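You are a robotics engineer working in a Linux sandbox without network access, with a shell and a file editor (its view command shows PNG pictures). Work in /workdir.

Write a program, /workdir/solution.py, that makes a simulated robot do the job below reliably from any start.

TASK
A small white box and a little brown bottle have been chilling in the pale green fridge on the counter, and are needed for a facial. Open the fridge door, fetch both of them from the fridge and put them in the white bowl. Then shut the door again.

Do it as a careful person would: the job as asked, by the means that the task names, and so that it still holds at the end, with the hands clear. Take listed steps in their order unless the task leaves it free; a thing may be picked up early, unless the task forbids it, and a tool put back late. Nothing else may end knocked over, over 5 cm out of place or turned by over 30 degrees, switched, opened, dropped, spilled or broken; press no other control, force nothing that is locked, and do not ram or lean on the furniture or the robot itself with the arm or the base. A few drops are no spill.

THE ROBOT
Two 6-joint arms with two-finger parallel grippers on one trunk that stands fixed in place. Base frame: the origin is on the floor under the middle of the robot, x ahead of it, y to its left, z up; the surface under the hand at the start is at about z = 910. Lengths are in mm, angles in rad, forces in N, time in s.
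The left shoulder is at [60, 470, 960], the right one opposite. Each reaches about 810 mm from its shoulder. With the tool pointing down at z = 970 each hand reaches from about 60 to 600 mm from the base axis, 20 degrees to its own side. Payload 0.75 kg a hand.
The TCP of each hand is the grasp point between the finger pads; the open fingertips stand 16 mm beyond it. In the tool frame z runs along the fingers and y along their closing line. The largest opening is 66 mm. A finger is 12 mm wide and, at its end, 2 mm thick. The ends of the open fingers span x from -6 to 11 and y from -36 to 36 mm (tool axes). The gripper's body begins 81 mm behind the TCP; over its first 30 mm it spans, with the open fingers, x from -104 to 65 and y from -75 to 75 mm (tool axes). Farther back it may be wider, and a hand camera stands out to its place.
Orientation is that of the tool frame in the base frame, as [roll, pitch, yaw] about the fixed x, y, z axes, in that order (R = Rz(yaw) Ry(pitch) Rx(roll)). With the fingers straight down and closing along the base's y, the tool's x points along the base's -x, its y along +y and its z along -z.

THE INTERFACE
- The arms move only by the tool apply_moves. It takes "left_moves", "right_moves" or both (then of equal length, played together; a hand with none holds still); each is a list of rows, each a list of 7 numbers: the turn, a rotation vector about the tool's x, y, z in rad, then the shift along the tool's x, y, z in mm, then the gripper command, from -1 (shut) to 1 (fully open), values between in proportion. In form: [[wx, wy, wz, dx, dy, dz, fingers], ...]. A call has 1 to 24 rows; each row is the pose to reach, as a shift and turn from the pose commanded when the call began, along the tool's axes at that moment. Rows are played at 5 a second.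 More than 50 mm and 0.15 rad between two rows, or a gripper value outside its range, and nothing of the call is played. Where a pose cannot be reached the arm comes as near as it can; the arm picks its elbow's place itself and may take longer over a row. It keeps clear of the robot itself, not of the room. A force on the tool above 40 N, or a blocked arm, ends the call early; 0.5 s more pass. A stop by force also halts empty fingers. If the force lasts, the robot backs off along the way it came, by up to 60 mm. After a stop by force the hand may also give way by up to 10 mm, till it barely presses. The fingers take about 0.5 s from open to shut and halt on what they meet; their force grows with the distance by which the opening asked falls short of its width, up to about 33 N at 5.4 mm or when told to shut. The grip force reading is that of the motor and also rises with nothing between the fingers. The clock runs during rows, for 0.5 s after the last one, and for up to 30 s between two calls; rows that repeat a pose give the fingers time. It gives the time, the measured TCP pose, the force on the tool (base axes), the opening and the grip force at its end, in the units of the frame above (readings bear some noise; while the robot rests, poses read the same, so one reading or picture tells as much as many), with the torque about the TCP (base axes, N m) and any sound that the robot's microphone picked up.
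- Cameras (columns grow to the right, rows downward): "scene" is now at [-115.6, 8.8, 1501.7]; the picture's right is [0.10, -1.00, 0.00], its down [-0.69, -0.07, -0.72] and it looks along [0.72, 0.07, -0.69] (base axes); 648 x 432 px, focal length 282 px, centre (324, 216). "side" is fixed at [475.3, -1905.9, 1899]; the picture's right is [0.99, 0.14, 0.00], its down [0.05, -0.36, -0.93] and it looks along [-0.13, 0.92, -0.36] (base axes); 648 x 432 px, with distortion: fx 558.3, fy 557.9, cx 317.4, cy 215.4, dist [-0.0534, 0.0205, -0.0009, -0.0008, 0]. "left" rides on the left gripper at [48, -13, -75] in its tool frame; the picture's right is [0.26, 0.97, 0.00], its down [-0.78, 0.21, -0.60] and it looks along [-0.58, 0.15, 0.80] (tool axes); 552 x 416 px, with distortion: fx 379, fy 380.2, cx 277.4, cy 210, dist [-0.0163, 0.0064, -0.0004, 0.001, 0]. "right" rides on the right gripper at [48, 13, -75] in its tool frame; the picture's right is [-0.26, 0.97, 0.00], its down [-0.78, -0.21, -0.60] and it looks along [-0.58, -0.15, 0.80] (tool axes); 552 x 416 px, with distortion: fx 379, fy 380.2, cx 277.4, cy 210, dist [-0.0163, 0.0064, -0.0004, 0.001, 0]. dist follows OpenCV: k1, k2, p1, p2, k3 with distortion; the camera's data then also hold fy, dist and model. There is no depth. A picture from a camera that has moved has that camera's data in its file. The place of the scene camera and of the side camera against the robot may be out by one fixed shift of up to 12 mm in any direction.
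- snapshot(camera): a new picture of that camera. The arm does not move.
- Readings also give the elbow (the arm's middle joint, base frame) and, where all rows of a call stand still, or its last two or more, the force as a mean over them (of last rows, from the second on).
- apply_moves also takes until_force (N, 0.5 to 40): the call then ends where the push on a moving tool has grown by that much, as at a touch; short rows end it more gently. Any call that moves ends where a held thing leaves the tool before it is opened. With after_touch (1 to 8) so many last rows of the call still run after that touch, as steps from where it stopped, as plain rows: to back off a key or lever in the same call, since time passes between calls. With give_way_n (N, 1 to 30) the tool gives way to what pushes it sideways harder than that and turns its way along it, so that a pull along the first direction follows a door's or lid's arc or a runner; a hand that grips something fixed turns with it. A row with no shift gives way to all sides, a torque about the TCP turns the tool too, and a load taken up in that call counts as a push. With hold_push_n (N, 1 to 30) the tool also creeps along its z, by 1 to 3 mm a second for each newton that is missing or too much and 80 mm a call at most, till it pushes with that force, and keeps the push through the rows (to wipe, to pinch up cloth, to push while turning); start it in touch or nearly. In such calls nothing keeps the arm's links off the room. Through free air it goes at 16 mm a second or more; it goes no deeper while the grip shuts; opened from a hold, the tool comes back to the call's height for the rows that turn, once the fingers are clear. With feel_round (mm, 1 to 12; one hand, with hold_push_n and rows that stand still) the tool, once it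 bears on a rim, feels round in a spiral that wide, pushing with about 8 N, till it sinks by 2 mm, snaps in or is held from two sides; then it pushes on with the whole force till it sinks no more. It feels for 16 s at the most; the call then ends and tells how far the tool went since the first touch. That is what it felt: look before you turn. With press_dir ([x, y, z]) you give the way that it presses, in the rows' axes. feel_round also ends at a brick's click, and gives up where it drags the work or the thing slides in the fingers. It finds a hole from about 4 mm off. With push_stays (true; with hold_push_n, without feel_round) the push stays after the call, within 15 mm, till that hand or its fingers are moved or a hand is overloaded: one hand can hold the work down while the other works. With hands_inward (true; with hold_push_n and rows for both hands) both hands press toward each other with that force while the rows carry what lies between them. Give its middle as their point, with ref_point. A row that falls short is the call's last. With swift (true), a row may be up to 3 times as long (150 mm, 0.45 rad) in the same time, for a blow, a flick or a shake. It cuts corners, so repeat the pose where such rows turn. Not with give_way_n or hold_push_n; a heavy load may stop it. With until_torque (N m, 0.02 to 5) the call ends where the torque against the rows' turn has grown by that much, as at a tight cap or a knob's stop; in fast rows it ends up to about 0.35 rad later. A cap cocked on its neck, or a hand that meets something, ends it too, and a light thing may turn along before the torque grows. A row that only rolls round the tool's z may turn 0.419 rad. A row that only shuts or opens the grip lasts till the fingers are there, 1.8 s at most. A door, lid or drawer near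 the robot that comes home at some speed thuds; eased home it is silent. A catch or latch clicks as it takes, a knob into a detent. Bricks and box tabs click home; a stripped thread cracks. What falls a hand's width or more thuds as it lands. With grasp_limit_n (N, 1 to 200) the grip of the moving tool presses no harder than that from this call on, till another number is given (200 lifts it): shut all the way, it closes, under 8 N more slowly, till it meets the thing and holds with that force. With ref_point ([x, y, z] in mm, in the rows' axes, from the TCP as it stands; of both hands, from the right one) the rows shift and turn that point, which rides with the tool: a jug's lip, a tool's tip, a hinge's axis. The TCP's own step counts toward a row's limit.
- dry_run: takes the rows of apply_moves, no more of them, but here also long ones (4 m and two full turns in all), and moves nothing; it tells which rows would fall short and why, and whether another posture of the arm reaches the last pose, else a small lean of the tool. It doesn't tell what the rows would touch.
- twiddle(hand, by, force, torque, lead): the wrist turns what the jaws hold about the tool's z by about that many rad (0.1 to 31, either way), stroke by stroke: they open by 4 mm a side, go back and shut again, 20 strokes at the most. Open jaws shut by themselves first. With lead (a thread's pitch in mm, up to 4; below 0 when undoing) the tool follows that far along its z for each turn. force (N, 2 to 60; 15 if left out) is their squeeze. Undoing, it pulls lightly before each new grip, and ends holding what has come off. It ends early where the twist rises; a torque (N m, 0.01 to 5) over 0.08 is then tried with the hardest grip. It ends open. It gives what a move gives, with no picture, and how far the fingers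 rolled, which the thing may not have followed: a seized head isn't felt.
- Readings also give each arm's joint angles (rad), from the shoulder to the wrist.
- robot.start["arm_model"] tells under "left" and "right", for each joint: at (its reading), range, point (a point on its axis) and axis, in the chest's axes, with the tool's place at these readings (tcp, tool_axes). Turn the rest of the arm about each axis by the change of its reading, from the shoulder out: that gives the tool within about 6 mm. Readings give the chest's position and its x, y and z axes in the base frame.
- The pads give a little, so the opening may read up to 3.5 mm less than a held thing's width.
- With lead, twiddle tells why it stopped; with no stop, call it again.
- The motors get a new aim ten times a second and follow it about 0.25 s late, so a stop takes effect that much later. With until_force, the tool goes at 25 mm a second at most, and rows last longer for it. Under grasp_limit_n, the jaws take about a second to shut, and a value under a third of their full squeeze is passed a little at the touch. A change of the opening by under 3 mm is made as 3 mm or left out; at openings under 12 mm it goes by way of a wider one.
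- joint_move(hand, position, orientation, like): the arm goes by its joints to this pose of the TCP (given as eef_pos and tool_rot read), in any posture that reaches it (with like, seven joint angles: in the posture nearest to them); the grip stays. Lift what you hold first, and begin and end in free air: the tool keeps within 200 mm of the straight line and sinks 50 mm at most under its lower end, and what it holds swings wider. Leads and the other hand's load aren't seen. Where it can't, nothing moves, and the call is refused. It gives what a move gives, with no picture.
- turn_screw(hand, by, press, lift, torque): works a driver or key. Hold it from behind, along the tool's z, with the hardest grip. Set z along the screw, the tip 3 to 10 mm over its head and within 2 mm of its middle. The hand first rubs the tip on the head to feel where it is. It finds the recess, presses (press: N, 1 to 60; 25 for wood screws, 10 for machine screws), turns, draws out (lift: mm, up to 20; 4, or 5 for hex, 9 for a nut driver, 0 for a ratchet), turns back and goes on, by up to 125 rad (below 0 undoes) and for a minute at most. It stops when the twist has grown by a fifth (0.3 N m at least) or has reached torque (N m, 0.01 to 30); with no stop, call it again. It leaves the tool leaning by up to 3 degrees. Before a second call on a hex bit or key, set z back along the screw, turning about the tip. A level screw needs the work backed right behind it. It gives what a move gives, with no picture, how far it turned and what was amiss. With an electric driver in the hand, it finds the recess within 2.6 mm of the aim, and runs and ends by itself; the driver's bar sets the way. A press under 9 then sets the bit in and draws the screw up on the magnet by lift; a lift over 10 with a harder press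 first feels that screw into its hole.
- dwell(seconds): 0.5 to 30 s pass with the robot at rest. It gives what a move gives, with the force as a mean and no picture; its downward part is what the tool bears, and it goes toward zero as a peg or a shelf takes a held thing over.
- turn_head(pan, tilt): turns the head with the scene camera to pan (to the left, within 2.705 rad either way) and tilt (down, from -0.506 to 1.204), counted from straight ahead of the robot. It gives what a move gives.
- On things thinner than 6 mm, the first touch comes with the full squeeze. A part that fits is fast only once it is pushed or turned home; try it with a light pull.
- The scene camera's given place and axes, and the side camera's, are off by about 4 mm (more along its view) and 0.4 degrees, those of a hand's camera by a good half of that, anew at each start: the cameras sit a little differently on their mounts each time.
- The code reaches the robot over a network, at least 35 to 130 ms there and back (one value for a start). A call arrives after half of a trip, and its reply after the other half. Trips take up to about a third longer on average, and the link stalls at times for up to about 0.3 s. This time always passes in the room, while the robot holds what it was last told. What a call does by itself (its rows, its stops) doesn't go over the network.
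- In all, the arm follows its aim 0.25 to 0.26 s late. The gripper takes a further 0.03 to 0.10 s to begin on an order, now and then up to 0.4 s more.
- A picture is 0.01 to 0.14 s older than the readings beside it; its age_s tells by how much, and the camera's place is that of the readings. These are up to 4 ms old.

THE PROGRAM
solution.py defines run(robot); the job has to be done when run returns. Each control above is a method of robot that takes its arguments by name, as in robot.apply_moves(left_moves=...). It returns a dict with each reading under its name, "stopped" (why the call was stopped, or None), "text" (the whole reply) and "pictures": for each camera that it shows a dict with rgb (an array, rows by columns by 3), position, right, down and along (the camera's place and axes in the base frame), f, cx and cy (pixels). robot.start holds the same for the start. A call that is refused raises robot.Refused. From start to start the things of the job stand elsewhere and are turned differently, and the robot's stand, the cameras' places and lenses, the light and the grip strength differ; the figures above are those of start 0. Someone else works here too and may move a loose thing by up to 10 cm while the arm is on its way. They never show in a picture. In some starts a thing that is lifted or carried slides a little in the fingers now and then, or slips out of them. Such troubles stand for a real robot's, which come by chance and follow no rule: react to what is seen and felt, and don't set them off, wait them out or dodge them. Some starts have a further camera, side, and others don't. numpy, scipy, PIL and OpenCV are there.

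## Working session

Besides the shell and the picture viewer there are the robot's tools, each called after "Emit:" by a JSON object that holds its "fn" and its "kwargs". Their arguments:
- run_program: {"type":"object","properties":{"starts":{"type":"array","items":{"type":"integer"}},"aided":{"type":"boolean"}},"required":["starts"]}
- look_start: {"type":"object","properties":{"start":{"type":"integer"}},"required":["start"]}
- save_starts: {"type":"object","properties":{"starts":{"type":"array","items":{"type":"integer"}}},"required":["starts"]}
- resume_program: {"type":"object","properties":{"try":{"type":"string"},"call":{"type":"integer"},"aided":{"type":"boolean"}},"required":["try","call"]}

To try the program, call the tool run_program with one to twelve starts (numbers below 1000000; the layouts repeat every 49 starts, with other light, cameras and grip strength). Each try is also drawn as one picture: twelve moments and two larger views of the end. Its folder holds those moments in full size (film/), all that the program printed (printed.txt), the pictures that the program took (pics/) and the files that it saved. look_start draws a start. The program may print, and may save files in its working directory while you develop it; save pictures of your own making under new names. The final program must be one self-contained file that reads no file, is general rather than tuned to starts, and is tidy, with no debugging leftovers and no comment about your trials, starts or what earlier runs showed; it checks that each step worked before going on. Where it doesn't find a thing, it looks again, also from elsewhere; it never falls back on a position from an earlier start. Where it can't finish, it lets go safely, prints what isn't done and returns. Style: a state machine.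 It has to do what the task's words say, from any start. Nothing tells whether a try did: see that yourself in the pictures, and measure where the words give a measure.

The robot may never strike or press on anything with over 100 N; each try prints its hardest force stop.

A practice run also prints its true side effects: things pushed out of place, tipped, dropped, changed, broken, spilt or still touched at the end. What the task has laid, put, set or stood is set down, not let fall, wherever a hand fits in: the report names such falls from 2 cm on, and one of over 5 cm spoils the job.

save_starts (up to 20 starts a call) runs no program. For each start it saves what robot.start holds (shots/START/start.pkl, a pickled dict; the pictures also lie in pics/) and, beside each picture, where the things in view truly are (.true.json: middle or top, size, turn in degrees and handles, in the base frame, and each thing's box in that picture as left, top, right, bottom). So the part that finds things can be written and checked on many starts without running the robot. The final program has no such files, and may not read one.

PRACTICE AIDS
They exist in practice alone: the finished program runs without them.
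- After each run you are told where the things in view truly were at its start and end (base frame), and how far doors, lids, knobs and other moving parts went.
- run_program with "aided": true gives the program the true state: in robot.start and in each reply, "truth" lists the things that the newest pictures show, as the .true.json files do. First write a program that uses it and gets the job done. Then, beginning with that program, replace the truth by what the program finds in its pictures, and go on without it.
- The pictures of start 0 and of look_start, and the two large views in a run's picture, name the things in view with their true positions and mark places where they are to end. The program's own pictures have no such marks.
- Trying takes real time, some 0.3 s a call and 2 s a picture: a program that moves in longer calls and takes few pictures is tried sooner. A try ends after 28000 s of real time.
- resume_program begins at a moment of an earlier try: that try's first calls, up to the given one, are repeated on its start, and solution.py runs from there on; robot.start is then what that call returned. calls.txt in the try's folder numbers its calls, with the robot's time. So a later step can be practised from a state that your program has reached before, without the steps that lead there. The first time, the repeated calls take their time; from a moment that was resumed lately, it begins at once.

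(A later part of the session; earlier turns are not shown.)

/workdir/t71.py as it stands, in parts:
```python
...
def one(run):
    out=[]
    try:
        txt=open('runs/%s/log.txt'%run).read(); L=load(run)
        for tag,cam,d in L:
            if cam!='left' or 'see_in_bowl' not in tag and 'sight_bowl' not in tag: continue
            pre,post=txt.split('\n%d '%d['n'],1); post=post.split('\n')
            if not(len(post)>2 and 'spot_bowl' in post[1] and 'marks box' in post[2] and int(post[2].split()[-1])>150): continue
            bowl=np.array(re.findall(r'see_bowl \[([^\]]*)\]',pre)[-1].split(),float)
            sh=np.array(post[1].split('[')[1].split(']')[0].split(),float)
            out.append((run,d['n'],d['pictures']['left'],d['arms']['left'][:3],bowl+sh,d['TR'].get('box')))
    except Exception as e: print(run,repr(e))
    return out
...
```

```bash
cd /workdir && cat src/a_head.py src/b_vision.py src/z_dev.py; cat /tmp/h3239.py; cat mk.sh mkfinal.py
```

```text
"""Fetch the bottle and the box from the little fridge, stand them in the bowl, shut the door.

The head camera finds things roughly; each hand then finds them again with its own camera,
because a hand truly lies some way from where its motors say it is. Lengths are in mm and
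angles in degrees.
"""
import copy
from collections import Counter

import cv2
import numpy as np
from scipy.ndimage import gaussian_filter1d
from scipy.spatial.transform import Rotation


# ---------------------------------------------------------------- geometry

def vec(*values):
    return np.array(values, float)


def unit(v):
    return v / np.linalg.norm(v)


def flat(v):
    return vec(v[0], v[1], 0)


def turn(axis, degrees):
    return Rotation.from_rotvec(np.asarray(axis, float) * np.radians(degrees)).as_matrix()


def spin(degrees):
    return turn(UP, degrees)


def bearing(v):
    return np.degrees(np.arctan2(v[1], v[0]))


def tool(heading, pitch, roll=0):
    """Tool axes for fingers that point along a heading and down from level by pitch."""
    return spin(heading) @ turn((0, 1, 0), 90 + pitch) @ spin(roll)


def span(half, step):
    """Steps from -half to half, zero among them."""
    return step * np.arange(-(half // step), half // step + 1)


def grid(*axes):
    return np.stack(np.meshgrid(*axes, indexing='ij'), -1).reshape(-1, len(axes)).astype(float)


def cuboid(low, high):
    return grid(*zip(low, high))


def rounded(low, high, radius):
    ways = np.array([unit(w) for w in grid(*[(-1, 0, 1)] * 3) if w.any()])
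    corners = cuboid(np.add(low, radius), np.subtract(high, radius))
    return (corners[:, None] + radius * ways).reshape(-1, 3)


def lathe(profile, sides=24):
    a = np.linspace(0, 2 * np.pi, sides, endpoint=False)
    return np.concatenate([np.c_[r * np.cos(a), r * np.sin(a), np.full(sides, z)] for r, z in profile])


def tube(centres, radius):
    ball = lathe([(radius * np.cos(a), radius * np.sin(a)) for a in np.linspace(-np.pi / 2, np.pi / 2, 7)], 12)
    return (np.array(centres, float)[:, None] + ball).reshape(-1, 3)


UP = vec(0, 0, 1)
LEVEL = np.eye(3)
COUNTER = 910.0

class Pose:
    def __init__(self, pos, rot=LEVEL):
        self.pos, self.rot = np.array(pos, float), rot

    def at(self, points):
        return self.pos + np.asarray(points, float) @ self.rot.T

    def local(self, points):
        return (np.asarray(points, float) - self.pos) @ self.rot

    def moved(self, by):
        return Pose(self.pos + by, self.rot)

    @property
    def yaw(self):
        return bearing(self.rot[:, 0])

    @property
    def lean(self):
        return np.degrees(np.arccos(np.clip(self.rot[2, 2], -1, 1)))


# ---------------------------------------------------------------- what the things look like
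# A model is a list of convex parts, each with the colour map in which it stands out. The fridge
# and the bowl have their origin at their foot, the door at its hinge, the rest in their middle.

HINGE = vec(-170, -132, 0)
BAR = vec(-28, 242, 155)
DOOR_SWEEP = 268.5
FRIDGE_FLOOR, COUNTER_EDGE = 48.0, -370.0
SHUT_FRIDGE = [('mint', rounded((-170, -135, 15), (140, 135, 310), 10))]
CABINET = [('mint', rounded((-144, -135, 15), (136, 135, 310), 10)),
           ('shade', cuboid((-143, -110, 62), (-142, 110, 294)))]
DOOR = [('enamel', rounded((0, -3, 15), (26, 267, 310), 10))]
HANDLE_BY_COLOUR = [('steel', lathe([(2, -55), (4, -53), (4.9, -50), (4.9, 50), (4, 53), (2, 55)], 16)),
                    ('mint', DOOR[0][1] - BAR)]
HANDLE_BY_CONTRAST = [('odd', tube([(0, 0, -47), (0, 0, 47)], 5.5)),
                      *(('odd', tube([(3.3, 0, 52.6 * end), (11, 0, 56 * end), (25, 0, 56 * end)], 5.5)) for end in (-1, 1))]

BOWL_RADIUS, BOWL_HEIGHT, BOWL_FLOOR = 70.0, 56.0, 7.0
BOWL = [('pale', lathe([(70, 56), (70, 54), (63, 30), (52, 12), (42, 1)], 36))]
RIM = [('pale', BOWL[0][1] - UP * BOWL_HEIGHT)]

ARCH = [(-16, 12.5 * np.cos(a), 18 + 12.5 * np.sin(a)) for a in np.linspace(0, np.pi, 13)]
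LABEL = np.array(ARCH + [(-16, -12.5, -16), (-16, 12.5, -16)])
CARTON = cuboid((-16, -17.5, -52.5), (16, 17.5, 52.5))
LID = cuboid((-16, -17.5, 52), (16, 17.5, 52.5))
FLASK = lathe([(14.5, -46.5), (14.5, 2.5), (8.4, 27.5), (4, 46.5)])
BOTTLE = [('amber', lathe([(14.5, -1.5), (14.5, 2.5), (13.3, 7.5), (10.8, 11.2), (8, 13)])),
          ('gold', lathe([(8.4, 13), (8.4, 27.5)])),
          ('black', lathe([(5.2, 28), (5.2, 43.5), (3, 46.5)]))]
BOTTLE_FROM_FOOT = [('amber', lathe([(14, -46.5), (14.5, -41)])),
                    ('odd', lathe([(14, -46.5), (14.5, -45), (14.5, 2.5), (13.3, 7.5), (10.8, 11.2), (8, 13)]))]


def door_pose(fridge, angle):
    return Pose(fridge.at(HINGE), fridge.rot @ spin(angle))


# ---------------------------------------------------------------- vision

class View:
    """A picture with its camera, and colour maps that hardly depend on brightness and colour cast."""

    def __init__(self, picture):
        self.pos = np.array(picture['position'], float)
        u, _, vt = np.linalg.svd(np.array([picture['right'], picture['down'], picture['along']], float))
        self.axes = u @ vt
        self.focal = vec(picture['f'], picture.get('fy') or picture['f'])
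        self.centre = vec(picture['cx'], picture['cy'])
        self.dist = np.zeros(5) if picture.get('dist') is None else np.array(picture['dist'], float)
        rgb = np.asarray(picture['rgb'], np.float32)
        self.hidden = np.zeros(rgb.shape[:2], np.uint8)
        self.colour = np.log(cv2.GaussianBlur(rgb, (0, 0), 0.6) + 12)
        r, g, b = np.moveaxis(self.colour, -1, 0)
        light = (r + g + b) / 3
        bright = light >= np.percentile(light, 60)
        light, cool, red = (m - np.median(m[bright]) for m in (light, b - r, r - g))
        green = -red - 0.25 * cool
        self.maps = {'mint': np.clip(green, -0.06, 0.1) * 10 + np.clip(cool, -0.3, 0.15) * 2,
                     'shade': np.clip(-light, -0.1, 0.8) * 2.5,
                     'steel': -np.clip(green, -0.1, 0.1) * 7 - np.clip(cool, -0.5, 0.15) * 1.5 + np.clip(-light - 0.15, 0, 0.6),
                     'pale': np.clip(cool, -0.4, 0.3) * 4,
                     'paper': np.clip(light, -1.5, 0.1) * 1.2 + np.clip(cool, -0.4, 0.3) * 3,
                     'blue': np.clip(cool, 0, 0.6) * 2.2,
                     'amber': np.clip(red, 0, 0.6) * 1.6 + np.clip(-light, 0, 1.2) * 0.4,
                     'gold': np.clip(-cool - 1.6 * red, 0, 0.6) * 2,
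                     'black': np.clip(-light - np.clip(-cool, 0, 2), 0, 1.6) * 1.2,
                     'white': light * 2.5 + np.clip(red, -0.1, 0.06) * 8,
                     'odd': self.oddness()}
        self.maps['enamel'] = self.maps['mint'] - self.maps['shade']

    def oddness(self):
        """How much each pixel differs from its wider surroundings. Where these are glaring white, a faint difference counts for more."""
        small = cv2.resize(self.colour, None, fx=0.25, fy=0.25, interpolation=cv2.INTER_AREA)
        usual = cv2.medianBlur(np.clip((small - 2.5) * 80, 0, 255).astype(np.uint8), 21).astype(np.float32) / 80 + 2.5
        usual = cv2.resize(usual, self.colour.shape[1::-1])
        change = self.colour - usual
        light = change.mean(2, keepdims=True)
        gain = np.interp(np.exp(usual.min(2)) - 12, (240, 251), (1, 5)).astype(np.float32)
        return np.clip(gain * (2 * np.abs(light[..., 0]) + 10 * np.linalg.norm(change - light, axis=2)), 0, 1)

    def project(self, points):
        q = (np.asarray(points, float) - self.pos) @ self.axes.T
        n = q[..., :2] / np.maximum(q[..., 2:], 5)
        r2 = np.minimum((n ** 2).sum(-1, keepdims=True), 2)
        return n * (1 + r2 * (self.dist[0] + r2 * self.dist[1])) * self.focal + self.centre - 0.5

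    def ray(self, pixel):
        n = (np.asarray(pixel, float) + 0.5 - self.centre) / self.focal
        n = n / (1 + (n @ n) * (self.dist[0] + (n @ n) * self.dist[1]))
        return unit(np.append(n, 1) @ self.axes)

    def silhouette(self, points, margin=0):
        mask = np.zeros_like(self.hidden)
        hull = cv2.convexHull(np.clip(self.project(points), -5000, 5000).astype(np.int32))
        cv2.fillConvexPoly(mask, hull, 1)
        return cv2.polylines(mask, [hull], True, 1, 2 * margin + 1)

    def hide(self, points, margin=3):
        self.hidden |= self.silhouette(points, margin)

    def hide_fingers(self, pos, rot, width):
        edges_of_finger = ((8, 0, 17), (8, 3, 17), (25, 0, -30), (20, 22, -34), (27, 0, -52), (24, 28, -52))
        for side in (-1, 1):
            self.hide(Pose(pos, rot).at([(a * x, side * (width / 2 + 1 + y), z) for x, y, z in edges_of_finger for a in (-1, 1)]))

    def hide_black(self, points):
        """Hide what is large and black within the outline of these points."""
        dark = (self.maps['black'] > 0.6) * self.silhouette(points)
        self.hidden |= cv2.dilate(cv2.morphologyEx(dark, cv2.MORPH_OPEN, np.ones((5, 5), np.uint8)), np.ones((9, 9), np.uint8))

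    def hide_unchanged(self, earlier):
        change = cv2.GaussianBlur(self.colour - earlier.colour, (0, 0), 1.0)
        change = np.abs(change - np.median(change, axis=(0, 1))).max(2) > 0.14
        self.hidden |= 1 - cv2.dilate(change.astype(np.uint8), np.ones((9, 9), np.uint8))

    def copy(self):
        twin = copy.copy(self)
        twin.hidden = self.hidden.copy()
        return twin

    def shows(self, points):
        columns, rows = np.rint(self.project(points)).astype(int).T
        height, width = self.hidden.shape
        return np.pad(self.hidden, 1, constant_values=1)[np.clip(rows, -1, height) + 1, np.clip(columns, -1, width) + 1] == 0


def sample(image, pixels, outside=0):
    uv = np.asarray(pixels, np.float32)
    return cv2.remap(image, uv[..., 0], uv[..., 1], cv2.INTER_LINEAR, borderMode=cv2.BORDER_CONSTANT, borderValue=outside)


def outline(view, part, pose, spacing=3.0):
    """Points of a convex part along its outline in the picture, with the outline's outward normals."""
    uv = view.project(pose.at(part)).astype(np.float32)
    i = cv2.convexHull(uv, returnPoints=False)[:, 0]
    j = np.roll(i, -1)
    edge = uv[j] - uv[i]
    length = np.linalg.norm(edge, axis=1) + 1e-9
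    ends = np.r_[0, np.cumsum(length)]
    n = int(np.clip(ends[-1] / spacing, 12, 1000 / spacing))
    along = (np.arange(n) + 0.5) * ends[-1] / n
    k = np.searchsorted(ends, along) - 1
    f = ((along - ends[k]) / length[k])[:, None]
    return part[i[k]] * (1 - f) + part[j[k]] * f, np.c_[edge[k, 1], -edge[k, 0]] / length[k, None]


def search(view, model, spots, turns=(LEVEL,), gap=2.5, spacing=8.0):
    """The pose among these whose outlines have the most contrast, and that contrast."""
    best, score = None, -np.inf
    maps = {name: np.where(view.hidden > 0, np.nan, cv2.GaussianBlur(view.maps[name], (0, 0), gap / 2)).astype(np.float32)
            for name, _ in model}
    tiles = (spots - spots.min(0)) // 130 @ (1, 100, 10000)
    for some in (spots[tiles == tile] for tile in np.unique(tiles)):
        for rot in turns:
            total = 0
            for name, part in model:
                points, normals = outline(view, part, Pose(some.mean(0), rot), spacing)
                uv = view.project(some[:, None] + points @ rot.T)
                step = sample(maps[name], uv - gap * normals, np.nan) - sample(maps[name], uv + gap * normals, np.nan)
                seen = np.isfinite(step)
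                total = total + np.where(seen, np.clip(step, -0.4, 0.7), 0).sum(1) / (0.6 * seen.sum(1) + 0.4 * len(points)) / len(model)
            if total.max() > score:
                best, score = Pose(some[total.argmax()], rot), total.max()
    return best, score


def edges(view, model, pose, reach):
    """For points on the model's outlines: normal, nearest edge in the picture, its strength, and whether it is in view."""
    found = []
    offsets = np.arange(-reach - 1.5, reach + 1.6, 0.5)
    for name, part in model:
        points, normals = outline(view, part, pose)
        uv = view.project(pose.at(points))
        lines = uv[:, None] + offsets[:, None] * normals[:, None]
        covered = sample(view.hidden, lines, 1)
        slope = -5 * gaussian_filter1d(sample(view.maps[name], lines), 1.6, axis=1, order=1, mode='nearest')
        slope[cv2.dilate(covered, np.ones((1, 7), np.uint8)) > 0] = 0
        k = np.clip((slope * np.exp(-0.5 * (offsets / reach) ** 2)).argmax(1), 1, len(offsets) - 2)
        a, b, c = (slope[np.arange(len(k)), k + d] for d in (-1, 0, 1))
        peak = offsets[k] + 0.5 * np.clip(0.5 * (a - c) / np.minimum(a - 2 * b + c, -1e-6), -1, 1)
        seen = covered[:, len(offsets) // 2] == 0
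        found.append((points, normals, uv + peak[:, None] * normals, np.clip(b / 0.35, 0, 1) * seen, seen))
    return [np.concatenate(column) for column in zip(*found)]


def fit(view, model, guess, slack, twist, reaches=(9, 6, 4, 3, 2.5)):
    """Pull the model's outlines onto the picture's edges. Gives the pose and the share of the outline that agrees.

    slack (mm) and twist (degrees) tell how far the pose may plausibly be from the guess, along and about x, y and z.
    """
    spread = np.r_[slack, np.radians(twist)]
    change = np.zeros(6)

    def changed(x):
        return Pose(guess.pos + x[:3], Rotation.from_rotvec(x[3:]).as_matrix() @ guess.rot)

    def misses(x):
        return ((view.project(changed(x).at(points)) - targets) * normals).sum(1)

    for reach in reaches:
        points, normals, targets, strength, seen = edges(view, model, changed(change), reach)
        for _ in range(3):
            miss = misses(change)
            slopes = np.stack([(misses(change + step) - miss) / step.sum() for step in np.diag([0.1] * 3 + [1e-3] * 3)], 1)
            weight = strength / (1 + (miss / max(0.8, reach / 3)) ** 2) / max(1.5, reach / 3) ** 2
            change = change - np.linalg.solve(slopes.T @ (weight[:, None] * slopes) + np.diag(spread ** -2),
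                                              slopes.T @ (weight * miss) + change / spread ** 2)
    agrees = (strength > 0.4) & (abs(misses(change)) < 1.5)
    return changed(change), agrees.sum() / max(seen.sum(), 0.5 * len(seen))


def find_on_counter(view, model, guess, reach, twist):
    """Find a large thing that stands on the counter, within reach and twist of where it is expected."""
    for step, turn_step in ((7, 5), (3, 2)):
        spots = guess.pos + grid(span(reach, step), span(reach, step), [0])
        guess, score = search(view, model, spots, [spin(a) @ guess.rot for a in span(twist, turn_step)], spacing=6)
        reach, twist = min(reach, 12), min(twist, 4)
    pose, share = fit(view, model, guess, (12, 12, 0.7), (0.2, 0.2, 3 if twist else 0.1), (5, 4, 3, 2.5))
    return Pose(flat(pose.pos) + UP * COUNTER, spin(pose.yaw)), share, score


def find_handle(view, guess, depth, reach, from_side):
    """The handle's pose, and how plainly it shows, where 1 is plain enough. From the front its colour tells best, except in glare."""
    ahead = unit(flat(guess.pos - view.pos))
    spots = guess.pos + grid(span(depth, 8), span(reach, 2), span(36, 4)) @ np.array([ahead, np.cross(UP, ahead), UP])
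    for model, enough in ((HANDLE_BY_COLOUR, 0.45), (HANDLE_BY_CONTRAST, 0.65))[from_side:]:
        rough, _ = search(view, model, spots, [turn(ahead, a) @ guess.rot for a in span(9, 3)], gap=4)
        pose, share = fit(view, model, rough, (10, 10, 10), (3, 3, 3))
        if share > enough:
            break
    return pose, share / enough


def best_fit(view, model, spots, turns, gap, slack, twist, doubt=lambda pose: 0):
    """Search and fit with each of the turns in order, till one agrees well. A pose's doubt counts against its share."""
    fits = []
    for rot in turns:
        rough, _ = search(view, model, spots, [rot], gap, 2 * gap)
        fits.append(fit(view, model, rough, (slack,) * 3, twist, (1.6 * gap, 1.2 * gap, gap, 4, 3, 2.5)))
        if fits[-1][1] > 0.85:
            break
    return max(fits, key=lambda found: found[1] - doubt(found[0]))


def find_near(view, model, guess, reach, turns=(LEVEL,), twist=0.1):
    """Find a small thing in a hand camera's picture, within reach of where it is expected. The hand may be askew."""
    sight = guess.pos - view.pos
    ahead = unit(sight)
    step = np.linalg.norm(sight) / 75
    offsets = grid(span(reach * 2 / 3, 10), span(reach, step), span(reach, step))
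    across = unit(np.cross(view.axes[1], ahead))
    spots = guess.pos + offsets @ np.array([ahead, across, np.cross(ahead, across)])
    tilts = [LEVEL] + [turn(spin(a)[:, 0], 7) for a in range(0, 360, 60)]
    return best_fit(view, model, spots, [tilt @ rot @ guess.rot for tilt in tilts for rot in turns], 5, 10, (5, 5, twist))

# ---------------------------------------------------------------- DEV ONLY
import pickle, sys
np.set_printoptions(precision=1, suppress=True, linewidth=220)
TR = {}
NAMES = {'skincare fridge door': 'door', 'skincare fridge': 'fridge', 'eye gel box': 'box', 'lavender oil bottle': 'bottle', 'manicure soak bowl': 'bowl'}
def log(*a):
    with open('log.txt', 'a') as f: print(*a, file=f)
def caller():
    f = sys._getframe(2); out = []
    while f is not None and f.f_code.co_name not in ('run', '_run'):
        if f.f_code.co_name not in ('follow', 'try_follow', 'move', 'call', '<lambda>', '<listcomp>', '<genexpr>'): out.append(f.f_code.co_name)
        f = f.f_back
    return '.'.join(out[::-1][-3:])
class Spy:
    def __init__(s, robot):
        s.robot = robot; s.start = robot.start; s.Refused = robot.Refused; s.n = 0; s.last = robot.start; s.job = None
    def __getattr__(s, name):
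        def call(**k):
            r = getattr(s.robot, name)(**k); s.n += 1; tag = caller()
            for x in r.get('truth', []) or []:
                if x['name'] in NAMES: TR[NAMES[x['name']]] = x
            if name == 'snapshot':
                d = dict(r); d['arms'] = {h: (np.array(s.last[h + '_eef_pos']), Rotation.from_euler('xyz', s.last[h + '_tool_rot']).as_matrix(), s.last[h + '_grip_width'], s.last[h + '_joint angles']) for h in ('left', 'right')}
                d['TR'] = dict(TR); d['n'] = s.n
                with open('log.pkl', 'ab') as f: pickle.dump((tag, k['camera'], d), f)
                log(s.n, tag, 'SNAP', k['camera'], *['%s %s %s %s|' % (n, [int(c) for c in x['centre']], x.get('yaw', x.get('now')), x.get('tilt', '') or '') for n, x in TR.items()])
            else:
                s.last = r
                hs = [k['hand']] if 'hand' in k else [h for h in ('left', 'right') if h + '_moves' in k]
                extra = [l[:160] for l in r['text'].split('\n') if not l.startswith((*[h + k for h in ('left', 'right') for k in ('_eef', '_tool', '_contact', '_moment', '_grip', '_finger', '_joint', '_elbow', ' joints allow', '_mean')], 'chest', 'head', 'time_s', 'truth', 'stops so', 'stopped in'))]
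                for h in hs:
                    a = getattr(s.job, h); p = np.array(r[h + '_eef_pos'])
                    log(s.n, tag, h[0], 't%.0f' % r['time_s'], 'at', p, 'err', p - a.goal, 'lead', a.lead, 'F', np.array(r[h + '_contact_force']), 'w', r[h + '_grip_width'], 'gf', r[h + '_finger_force'], 'q', np.round(r[h + '_joint angles'], 2).tolist(), ('STOP ' + r['stopped'][:110]) if r['stopped'] else '', *extra)
            return r
        return call
_Job = Job
class Job(_Job):
    def __init__(s, robot):
        robot.job = s
        _Job.__init__(s, robot)
_run = run
def run(robot):
    _run(Spy(robot))

import json
_J2 = Job
class Job(_J2):
    def survey(self):
        f='/workdir/runs/071_start3239/pics/109_scene'
        d=json.load(open(f+'.json')); d['rgb']=cv2.imread(f+'.png')[...,::-1]
        self.before=View(d)
        self.fridge=Pose(vec(623,-54.9,910),spin(-0.4)); self.bowl=Pose(vec(419.4,178.8,910)); self.bowl_at_first=self.bowl.pos
        self.angle=95; self.door_is_shut=False
        self.left.grip(WIDE); self.withdraw(); self.sight_bowl()
        self.left.shift=self.item_shift=self.bowl_shift
        b=self.items[0]; b.in_bowl=True; b.inside=False; b.way_out=[1]; b.pose=Pose(self.bowl.pos+vec(24,-3,53))
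        self.item=self.items[1]; self.item.way_out=[1]; self.tries['box']=1; self.tries['place']=1
        return 'find_item'
    def shut_door(self):
        return 'finish'
cat src/a_head.py src/b_vision.py src/c_arm.py src/d_job.py src/z_dev.py > solution.py
import re
text=''.join(open('src/%s.py'%n).read() for n in ('a_head','b_vision','c_arm','d_job'))
text=''.join(l for l in text.splitlines(True) if not l.lstrip().startswith('log('))
for a,b in (("fridge, share, score = find_on_counter(view, SHUT_FRIDGE","fridge, share, _ = find_on_counter(view, SHUT_FRIDGE"),
            ("merit, margin, around, lean, roll = self.plan_grip","_, margin, around, lean, roll = self.plan_grip")):
    assert text.count(a)==1,a
    text=text.replace(a,b)
text=re.sub(r'\n+(# -{20,} )',r'\n\n\n\1',text)
text=re.sub(r"    def ray\(self.*?\n\n","",text,flags=re.S)
text=text.replace("COUNTER = 910.0\n\nclass","COUNTER = 910.0\n\n\nclass")
open('solution.py','w').write(text.rstrip()+'\n')
```

```bash
cd /workdir && for f in runs/0[4-7]*_start*/log.txt; do awk -v f=$f '/   plan /{it=$2; pl=$0} /   held /{ if (it=="box") print f, $0, "||", pl}' $f; done | sed 's/runs\///; s/\/log.txt//' | awk '{for(i=1;i<=NF;i++) if ($i ~ /^q0\.[0-9][0-9]$/) {q=substr($i,2)+0}; if (q<0.62) print}' | cut -c1-200 | tail -60; echo; for f in runs/0[4-7]*_start*/log.txt; do awk -v f=$f '/   plan /{it=$2} /   held /{ if (it=="box") print $NF}' $f; done | sort | uniq -c | awk '{printf "%s:%s ", $2,$1}'
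```

```text
045_start32    held [-0.3  1.5 -6.9] [ 3.8 -2.2  0.3] q0.61 ||    plan box merit 10.2 -15.0 17.5 0.0 room 17 stretch 578
047_start3    held [-13.4  -0.3 -10.4] [-3.6 -8.4 -8.8] q0.48 ||    plan box merit 11.3 -15.0 17.5 0.0 room 17 stretch 576
052_start17    held [-2.1 -1.7 -8.2] [25.5 -1.2 -0.9] q0.50 ||    plan box merit 8.6 -25.0 20.0 0.0 room 10 stretch 578
052_start17    held [-1.2 -0.4 -6.9] [25.2 -1.3 -0.8] q0.51 ||    plan box merit 8.6 -25.0 20.0 0.0 room 10 stretch 578
052_start2    held [3.2 0.1 5.9] [-0.6  1.3 -0.7] q0.54 ||    plan box merit 9.7 0.0 45.0 0.0 room 18 stretch 519
052_start2    held [ 3.7 -0.1  4.7] [-0.4 -1.1  0.1] q0.59 ||    plan box merit 9.7 0.0 45.0 0.0 room 18 stretch 519
052_start27    held [-20.5  -4.4  -7.2] [11.2 13.4  7.5] q0.40 ||    plan box merit 9.7 -180.0 45.0 0.0 room 18 stretch 545
052_start27    held [ 7.8 -2.6 15.2] [  4.3 -29.   -0.2] q0.59 ||    plan box merit 9.7 -180.0 45.0 0.0 room 18 stretch 545
052_start27    held [-19.5  -1.4 -16.7] [ 6.3 -1.5  1.3] q0.37 ||    plan box merit 9.7 -180.0 45.0 0.0 room 18 stretch 545
052_start27    held [ 2.1 -2.4  9.8] [ 5.4 -7.6  0.7] q0.48 ||    plan box merit 9.7 -180.0 45.0 0.0 room 18 stretch 545
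052_start5    held [-1.4 -0.5  6.5] [ 0.6 -0.5  0.6] q0.59 ||    plan box merit 10.0 -180.0 22.5 0.0 room 18 stretch 529
054_start405    held [-3.2  1.6 15.2] [  5.3 -30.5  -2.4] q0.55 ||    plan box merit 11.6 -15.0 20.0 0.0 room 16 stretch 574
054_start413    held [ 0.7  1.1 -4. ] [ 7.2 -2.4  0. ] q0.58 ||    plan box merit 11.6 -15.0 20.0 0.0 room 16 stretch 577
055_start108    held [-2.5 -1.2 -6.7] [41.4 -1.4 -1. ] q0.60 ||    plan box merit -7.7 -40.0 12.5 0.0 room 7 stretch 596
055_start108    held [-1.8 -1.  -5.8] [41.1 -1.7 -1.2] q0.57 ||    plan box merit -7.7 -40.0 12.5 0.0 room 7 stretch 596
055_start405    held [ 1.3  3.3 -7. ] [ 6.9 -0.4 -3.6] q0.55 ||    plan box merit 11.5 -15.0 20.0 0.0 room 16 stretch 574
055_start413    held [-2.2  0.9 -7.8] [ 7.6 -1.6 -1. ] q0.60 ||    plan box merit 11.7 -15.0 20.0 0.0 room 16 stretch 578
057_start1186    held [ 9.  -1.3 -8.4] [47.7 -2.1 -1.8] q0.56 ||    plan box merit -6.4 -45.0 15.0 0.0 room 3 stretch 597
058_start1186    held [ 7.9 -1.2 -8.6] [49.6 -1.7 -2. ] q0.59 ||    plan box merit -7.0 -45.0 15.0 0.0 room 3 stretch 597
058_start1450    held [ 0.4  0.9 -8. ] [40.5 -3.1 -0.7] q0.60 ||    plan box merit -1.7 -40.0 17.5 0.0 room 5 stretch 595
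059_start10    held [-3.3  0.7 -8.3] [41.9 -0.8 -1.1] q0.61 ||    plan box merit -6.7 -40.0 12.5 0.0 room 7 stretch 596
059_start1186    held [ 3.1 -1.8 -9. ] [50.6 -2.7 -1.3] q0.58 ||    plan box merit -6.1 -45.0 15.0 0.0 room 3 stretch 596
059_start1450    held [ 1.1 -0.1 -9.9] [39.6 -3.7 -1.6] q0.41 ||    plan box merit -3.3 -40.0 17.5 0.0 room 5 stretch 596
059_start1561    held [-1.6 -0.9 -7.9] [ 7.3 -2.  -1.2] q0.60 ||    plan box merit 11.3 -15.0 17.5 0.0 room 17 stretch 576
059_start1561    held [-0.1  0.5 -5.9] [ 7.5 -1.9 -0.9] q0.51 ||    plan box merit 11.3 -15.0 17.5 0.0 room 17 stretch 576
059_start29    held [ -1.1  -0.3 -10.3] [35.8 -3.6 -1.1] q0.53 ||    plan box merit 1.9 -35.0 17.5 0.0 room 7 stretch 590
059_start436    held [ -1.1   1.5 -10.2] [41.6 -1.5 -1.4] q0.61 ||    plan box merit -5.5 -40.0 15.0 0.0 room 7 stretch 596
059_start436    held [ 0.3  2.3 -8.9] [41.7 -1.9 -1.2] q0.49 ||    plan box merit -5.5 -40.0 15.0 0.0 room 7 stretch 596
059_start44    held [  9.3   0.6 -10.7] [41.6 -2.1 -1.5] q0.60 ||    plan box merit -3.4 -40.0 15.0 0.0 room 7 stretch 595
059_start44    held [ 9.8  0.7 -9.6] [41.6 -2.  -1.7] q0.59 ||    plan box merit -3.4 -40.0 15.0 0.0 room 7 stretch 595
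061_start2038    held [  9.5  -2.9 -19.9] [36.7 -4.6  1.5] q0.35 ||    plan box merit -0.4 -40.0 17.5 0.0 room 4 stretch 593
061_start2038    held [  9.4  -2.4 -16.6] [32.1 -6.5 -2. ] q0.37 ||    plan box merit -0.4 -40.0 17.5 0.0 room 4 stretch 593
061_start3004    held [ 8.5 -1.5 -9.6] [21.2 -1.8 -0.2] q0.53 ||    plan box merit 7.9 -25.0 15.0 0.0 room 15 stretch 577
061_start3018    held [  7.1  -1.9 -11. ] [36.  -2.4 -0.7] q0.55 ||    plan box merit 2.7 -35.0 20.0 0.0 room 7 stretch 592
061_start3018    held [  8.4  -1.4 -10. ] [36.  -2.5 -0.8] q0.52 ||    plan box merit 2.7 -35.0 20.0 0.0 room 7 stretch 592
061_start3048    held [ 1.4  1.9 -2.1] [47.4 -1.1  0. ] q0.56 ||    plan box merit -13.0 -45.0 12.5 0.0 room 4 stretch 600
062_start161    held [ 0.2  0.7 -9.9] [25.6 -7.9 -0.5] q0.40 ||    plan box merit 7.7 -30.0 20.0 0.0 room 13 stretch 579
062_start3091    held [ 3.1  1.8 -4.4] [ 5.7 -1.8 -1.7] q0.60 ||    plan box merit 15.3 -10.0 25.0 0.0 room 19 stretch 540
062_start3097    held [ 1.6  0.1 -7. ] [47.6 -0.3 -1.2] q0.59 ||    plan box merit -4.8 -45.0 17.5 0.0 room 3 stretch 594
062_start3101    held [-0.6  0.4 -9.6] [20.  -4.4  0.3] q0.41 ||    plan box merit 6.4 -30.0 20.0 0.0 room 13 stretch 581
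062_start41    held [ -1.2  -0.4 -11.5] [ 4.6 -1.  -1.2] q0.54 ||    plan box merit 14.0 -20.0 25.0 0.0 room 15 stretch 572
066_start3185    held [ -2.    2.4 -10.5] [ 3.6 -3.5  0.3] q0.49 ||    plan box merit 13.7 -20.0 22.5 0.0 room 19 stretch 574
066_start3185    held [-1.1  3.1 -8.9] [ 3.6 -3.3 -0.2] q0.44 ||    plan box merit 13.7 -20.0 22.5 0.0 room 19 stretch 574
066_start3191    held [ 1.4 -0.6 -8.8] [ 6.8  3.3 -3.7] q0.55 ||    plan box merit 15.1 -15.0 25.0 0.0 room 17 stretch 569
066_start3192    held [ -2.6  -1.4 -10.9] [ 2.2 -2.6  4.4] q0.56 ||    plan box merit 13.8 -20.0 22.5 0.0 room 17 stretch 571
066_start3203    held [-2.2  3.9 -7. ] [ 5.5 -2.5 -1. ] q0.50 ||    plan box merit 15.1 -15.0 25.0 0.0 room 19 stretch 571
066_start3207    held [-0.9  1.  -6.5] [20.7 -0.4 -1.8] q0.60 ||    plan box merit 13.8 -20.0 22.5 0.0 room 17 stretch 564
066_start3207    held [ 0.1  1.5 -4.5] [21.4  0.5 -1.6] q0.57 ||    plan box merit 13.8 -20.0 22.5 0.0 room 17 stretch 564
066_start3219    held [ 0.6  1.5 -6.5] [ 3.5 -1.1 -0.4] q0.59 ||    plan box merit 14.0 -15.0 22.5 0.0 room 19 stretch 571
066_start3223    held [-1.2  2.1 -7. ] [ 3.7  0.5 -0.8] q0.56 ||    plan box merit 15.1 -15.0 25.0 0.0 room 16 stretch 573
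066_start3229    held [-1.7 -1.7 -9.4] [42.6 -0.5 -1.2] q0.57 ||    plan box merit -3.5 -40.0 17.5 0.0 room 6 stretch 593
066_start3229    held [-0.9 -1.3 -8.3] [42.4 -0.6 -1.2] q0.53 ||    plan box merit -3.5 -40.0 17.5 0.0 room 6 stretch 593
068_start3222    held [-1.6 -0.2 -9. ] [24.4 -4.3 -1.7] q0.42 ||    plan box merit 12.2 -25.0 22.5 0.0 room 15 stretch 571
068_start3222    held [-1.3  0.9 -6.4] [24.2 -4.1 -1.4] q0.60 ||    plan box merit 12.2 -25.0 22.5 0.0 room 15 stretch 571
069_start3222    held [-6.4  3.8 -5.2] [-0.8 -3.3 -2.7] q0.37 ||    plan box merit 8.1 -5.0 22.5 0.0 room 18 stretch 492
069_start3222    held [ 2.5 -1.   6.2] [  4.6 -11.3   2.8] q0.42 ||    plan box merit 8.1 -5.0 22.5 0.0 room 18 stretch 492
072_start3239    held [  0.2   1.7 -10.5] [-4.4  3.1 -3.5] q0.53 ||    plan box merit 5.2 10.0 70.0 0.0 room 15 stretch 522
072_start3239    held [ 6.8 -1.1 -9.8] [-4.6  2.   3.1] q0.38 ||    plan box merit 5.2 10.0 70.0 0.0 room 15 stretch 522
074_start3239    held [-1.8  2.   7.3] [  0.3 -24.1   0.4] q0.55 ||    plan box merit 9.8 0.0 25.0 0.0 room 18 stretch 381
074_start3239    held [-1.9 -0.1  8.3] [  3.5 -23.9   3.3] q0.47 ||    plan box merit 9.8 0.0 25.0 0.0 room 18 stretch 381

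q0.35:1 q0.37:3 q0.38:1 q0.39:1 q0.40:3 q0.41:4 q0.42:3 q0.43:1 q0.44:2 q0.47:2 q0.48:2 q0.49:2 q0.50:2 q0.51:2 q0.52:2 q0.53:4 q0.54:2 q0.55:5 q0.56:5 q0.57:4 q0.58:2 q0.59:10 q0.60:10 q0.61:4 q0.62:10 q0.63:4 q0.64:14 q0.65:15 q0.66:9 q0.67:15 q0.68:5 q0.69:3 q0.70:6 q0.71:3 q0.72:5 q0.73:4 q0.74:9 q0.75:5 q0.76:2 q0.77:2 q0.78:3 q0.79:1 q0.80:1 q0.85:1 q0.86:1 
```

```bash
cd /workdir && cat src/c_arm.py; tail -40 runs/052_start5/solution.py
```

```text
# ---------------------------------------------------------------- arms

UPPER_ARM, FOREARM, HAND = np.hypot(60, 300), 300.0, 200.0
CRANK = np.arctan2(60, 300)
FULL_STRETCH = 604.0
WIDE = 66.0
SAG = vec(0, 0, 4)
CAMERA, SIGHT = vec(48, -13, -75), vec(-0.58, 0.15, 0.8)


class Trouble(Exception):
    """A step did not work; the text tells how."""


class Arm:
    """One arm. Its poses are in its own readings: the head camera's frame plus `shift`.

    `goal` is where the hand should be, and `aim`, which is the goal plus `lead`, is what the motors are told.
    """

    def __init__(self, robot, side):
        self.robot, self.side = robot, side
        self.sign = 1 if side == 'left' else -1
        self.shoulder = vec(60, 470 * self.sign, 960)
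        self.home = vec(260, 450 * self.sign, 1200), tool(0, 75)
        self.lead, self.shift, self.opening = SAG, vec(0, 0, 0), WIDE
        self.heard_click = False
        self.read(robot.start)
        self.stay()

    def read(self, reply):
        self.pos = np.array(reply[self.side + '_eef_pos'], float)
        self.rot = Rotation.from_euler('xyz', reply[self.side + '_tool_rot']).as_matrix()
        self.force = np.array(reply[self.side + '_contact_force'], float)
        self.elbow = np.array(reply[self.side + '_elbow'], float)
        self.angles = np.array(reply[self.side + '_joint angles'], float)
        self.width = reply[self.side + '_grip_width']
        self.stopped = reply.get('stopped')
        self.fell_short = 'out of reach' in reply.get('text', '')
        self.heard_click |= any('heard' in line and 'click' in line for line in reply.get('text', '').splitlines())

    def stay(self):
        """After a stop the robot aims at where the hand is."""
        self.aim, self.goal, self.goal_rot = self.pos.copy(), self.pos - self.lead, self.rot.copy()

    def links(self):
        """Convex lumps that the arm stays within."""
        ends = ((self.shoulder, 100), (self.elbow, 80), (self.pos - self.rot[:, 2] * HAND, 70),
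                (self.pos - self.rot[:, 2] * 90, 130), (self.pos, 60))
        balls = [rounded(middle - radius, middle + radius, radius) for middle, radius in ends]
        return [np.r_[a, b] for a, b in zip(balls, balls[1:])]

    def wrist(self, pos, rot):
        return pos - rot[:, 2] * HAND - self.shoulder

    def stretch(self, pos, rot):
        return np.linalg.norm(self.wrist(pos, rot))

    def joints(self, pos, rot):
        """Joint angles (rad) with the elbow up and the wrist bent the usual way."""
        w = self.wrist(pos, rot)
        bend = np.arccos(np.clip((w @ w - UPPER_ARM ** 2 - FOREARM ** 2) / (2 * UPPER_ARM * FOREARM), -1, 1))
        lean = np.arctan2(np.hypot(w[0], w[1]), w[2]) - np.arctan2(FOREARM * np.sin(bend), UPPER_ARM + FOREARM * np.cos(bend))
        m = (spin(bearing(w)) @ turn((0, 1, 0), np.degrees(lean + bend))).T @ rot
        s = -self.sign
        return vec(s * np.radians(bearing(w)), lean - CRANK, 0, bend + CRANK, s * np.arctan2(m[1, 2], m[0, 2]),
                   np.arccos(np.clip(m[2, 2], -1, 1)), s * np.arctan2(m[2, 1], -m[2, 0]))

    def pose_at(self, q):
        """The inverse of `joints`."""
        s = -self.sign
        upper, lower = (Rotation.from_euler('ZY', (s * q[0], lean)) for lean in (q[1] + CRANK, q[1] + q[3]))
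        rot = (lower * Rotation.from_euler('ZYZ', (s * q[4], q[5], s * q[6]))).as_matrix()
        return self.shoulder + upper.apply(UP * UPPER_ARM) + lower.apply(UP * FOREARM) + rot[:, 2] * HAND, rot

    def leeway(self, pos, rot):
        """How far the pose is from the ends of the arm's reach and joints, and from a straight wrist, roughly in mm."""
        q = self.joints(pos, rot)
        return min(0.6 * (600 - self.stretch(pos, rot)), 60 * (q[5] - 0.3), 60 * (2.15 - q[5]), 120 * (3.02 - abs(q[6])))

    def within_reach(self, pos, rot):
        w = self.wrist(pos, rot)
        return pos - unit(w) * max(0, np.linalg.norm(w) - FULL_STRETCH)

    def swivelled(self, pos, rot, left, down):
        """The pose after a turn of the whole arm about its shoulder."""
        swing = spin(left) @ turn(unit(np.cross(UP, pos - self.shoulder)), down)
        return self.shoulder + swing @ (pos - self.shoulder), swing @ rot

    def try_follow(self, poses, step=30, opening=None, rest=0, **options):
        """Go through the poses in straight lines. False if the robot stopped on the way, or could not get near the last."""
        if opening is not None:
            self.opening = min(opening, WIDE)
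        path, pos0, rot0 = [], self.aim, self.goal_rot
        for pos, rot in poses:
            pos = self.within_reach(pos + self.lead, rot)
            swing = Rotation.from_matrix(rot0.T @ rot).as_rotvec()
            n = int(max(np.linalg.norm(pos - pos0) / step, np.linalg.norm(swing) / 0.12)) + 1
            path += [(pos0 + (pos - pos0) * f, rot0 @ Rotation.from_rotvec(swing * f).as_matrix())
                     for f in np.arange(1, n + 1) / n]
            pos0, rot0 = pos, rot
        path += path[-1:] * rest
        self.goal = np.array(poses[-1][0], float)
        while path:
            part, path = path[:24], path[24:]
            axes = self.goal_rot.T
            rows = [[*Rotation.from_matrix(axes @ rot).as_rotvec().tolist(), *(axes @ (pos - self.aim)).tolist(),
                     float(self.opening / WIDE * 2 - 1)] for pos, rot in part]
            self.read(self.robot.apply_moves(**{self.side + '_moves': rows}, **options))
            if self.stopped:
                self.stay()
                return False
            if self.fell_short:
                self.aim, self.goal_rot = self.pos + SAG, self.rot.copy()
                return np.linalg.norm(self.pos - self.goal) < 25
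            self.aim, self.goal_rot = part[-1]
        return True

    def follow(self, poses, **options):
        self.try_follow(poses, **options)
        if self.stopped:
            raise Trouble(f'the {self.side} arm was stopped: {self.stopped}')

    def move(self, pos, rot=None, **options):
        self.follow([(pos, self.goal_rot if rot is None else rot)], **options)

    def settle(self, tolerance=2.5, tries=2):
        """In free air, aim past the goal by as much as the soft joints fall short of it."""
        for _ in range(tries):
            miss = self.within_reach(self.goal, self.goal_rot) - self.pos
            if np.linalg.norm(miss) < tolerance:
                break
            self.lead = np.clip(self.lead + 0.8 * miss, (-9, -9, -8), (9, 9, 18))
            self.try_follow([(self.goal, self.goal_rot)], rest=1)

    def relax(self):
        """Stop pushing sideways."""
        self.lead = UP * self.lead[2]
        self.try_follow([(flat(self.pos) + UP * self.goal[2], self.goal_rot)], step=12, rest=1)

    def grip(self, opening, **options):
        self.try_follow([(self.goal, self.goal_rot)], opening=opening, rest=1, **options)

    def travel(self, pos, rot, **options):
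        """Go to a pose through free air; by the joints where the wrist has far to turn."""
        self.lead = SAG
        if np.abs(self.joints(pos, rot) - self.angles)[4:].max() < 1.2:
            self.move(pos, rot, step=45, **options)
        if np.linalg.norm(self.pos - pos) > 35 or np.trace(self.rot.T @ rot) < 2.9:
            try:
                self.joint_move(pos, rot)
            except self.robot.Refused:
                self.follow([self.pose_at(q) for q in np.linspace(self.joints(self.pos, self.rot), self.joints(pos, rot), 12)], step=45)

    def joint_move(self, pos, rot):
        self.read(self.robot.joint_move(hand=self.side, position=(pos + self.lead).tolist(), like=self.joints(pos, rot).tolist(),
                                        orientation=Rotation.from_matrix(rot).as_euler('xyz').tolist()))
        if self.stopped:
            self.stay()
            raise Trouble(f'the {self.side} arm was stopped: {self.stopped}')
        self.aim, self.goal, self.goal_rot = pos + self.lead, pos.copy(), rot

    def park(self):
        self.travel(*self.home, opening=WIDE)

    def vantage(self, target, rot, distance):
        """Where the hand has to be for its camera to face the target from that far."""
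        return target - rot @ ((CAMERA + SIGHT * distance) * (1, self.sign, 1))

    def look(self, past_fingers=True):
        view = View(self.robot.snapshot(camera=self.side)['pictures'][self.side])
        if past_fingers:
            view.hide_fingers(self.pos, self.rot, self.width)
        return view

            for x in r.get('truth', []) or []:
                if x['name'] in NAMES: TR[NAMES[x['name']]] = x
            if name == 'snapshot':
                d = dict(r); d['arms'] = {h: (np.array(s.last[h + '_eef_pos']), Rotation.from_euler('xyz', s.last[h + '_tool_rot']).as_matrix(), s.last[h + '_grip_width'], s.last[h + '_joint angles']) for h in ('left', 'right')}
                d['TR'] = dict(TR); d['n'] = s.n
                with open('log.pkl', 'ab') as f: pickle.dump((tag, k['camera'], d), f)
                log(s.n, tag, 'SNAP', k['camera'], *['%s %s %s %s|' % (n, [int(c) for c in x['centre']], x.get('yaw', x.get('now')), x.get('tilt', '') or '') for n, x in TR.items()])
            else:
                s.last = r
                hs = [k['hand']] if 'hand' in k else [h for h in ('left', 'right') if h + '_moves' in k]
                extra = [l[:160] for l in r['text'].split('\n') if not l.startswith((*[h + k for h in ('left', 'right') for k in ('_eef', '_tool', '_contact', '_moment', '_grip', '_finger', '_joint', '_elbow', ' joints allow', '_mean')], 'chest', 'head', 'time_s', 'truth', 'stops so', 'stopped in'))]
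                for h in hs:
                    a = getattr(s.job, h); p = np.array(r[h + '_eef_pos'])
                    log(s.n, tag, h[0], 't%.0f' % r['time_s'], 'at', p, 'err', p - a.goal, 'lead', a.lead, 'F', np.array(r[h + '_contact_force']), 'w', r[h + '_grip_width'], 'gf', r[h + '_finger_force'], 'q', np.round(r[h + '_joint angles'], 2).tolist(), ('STOP ' + r['stopped'][:110]) if r['stopped'] else '', *extra)
            return r
        return call
_Job = Job
class Job(_Job):
    def __init__(s, robot):
        robot.job = s
        _Job.__init__(s, robot)
_run = run
def run(robot):
    _run(Spy(robot))

class Job(Job):
    def carry(self, poses, step):
        seed = int(abs(self.robot.start['left_eef_pos'][0] * 10 + self.robot.start['right_eef_pos'][1] * 10))
        name, (k, frac) = SCEN[seed % len(SCEN)]
        for pose in poses:
            self.cnt = getattr(self, 'cnt', Counter()); self.cnt[self.item.name] += 1
            if self.item.name == name and self.cnt[name] == k:
                arm = self.left
                log('   INJECT drop', name, k, frac)
                mid = arm.goal + (pose[0] - arm.goal) * frac
                arm.try_follow([(mid, arm.goal_rot)], step=step)
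                arm.try_follow([(mid + unit(pose[0] - mid + 1e-3) * 30, arm.goal_rot)], step=step, opening=arm.width + 8)
                arm.try_follow([(arm.goal + UP * 25 - flat(arm.goal_rot[:, 2]) * 25, arm.goal_rot)]); arm.grip(0)
            _Job.carry(self, [pose], step)
SCEN = [(n, w) for n in ('box', 'bottle') for w in ((2, 0.5), (2, 0.95), (3, 0.2), (3, 0.45))]
```

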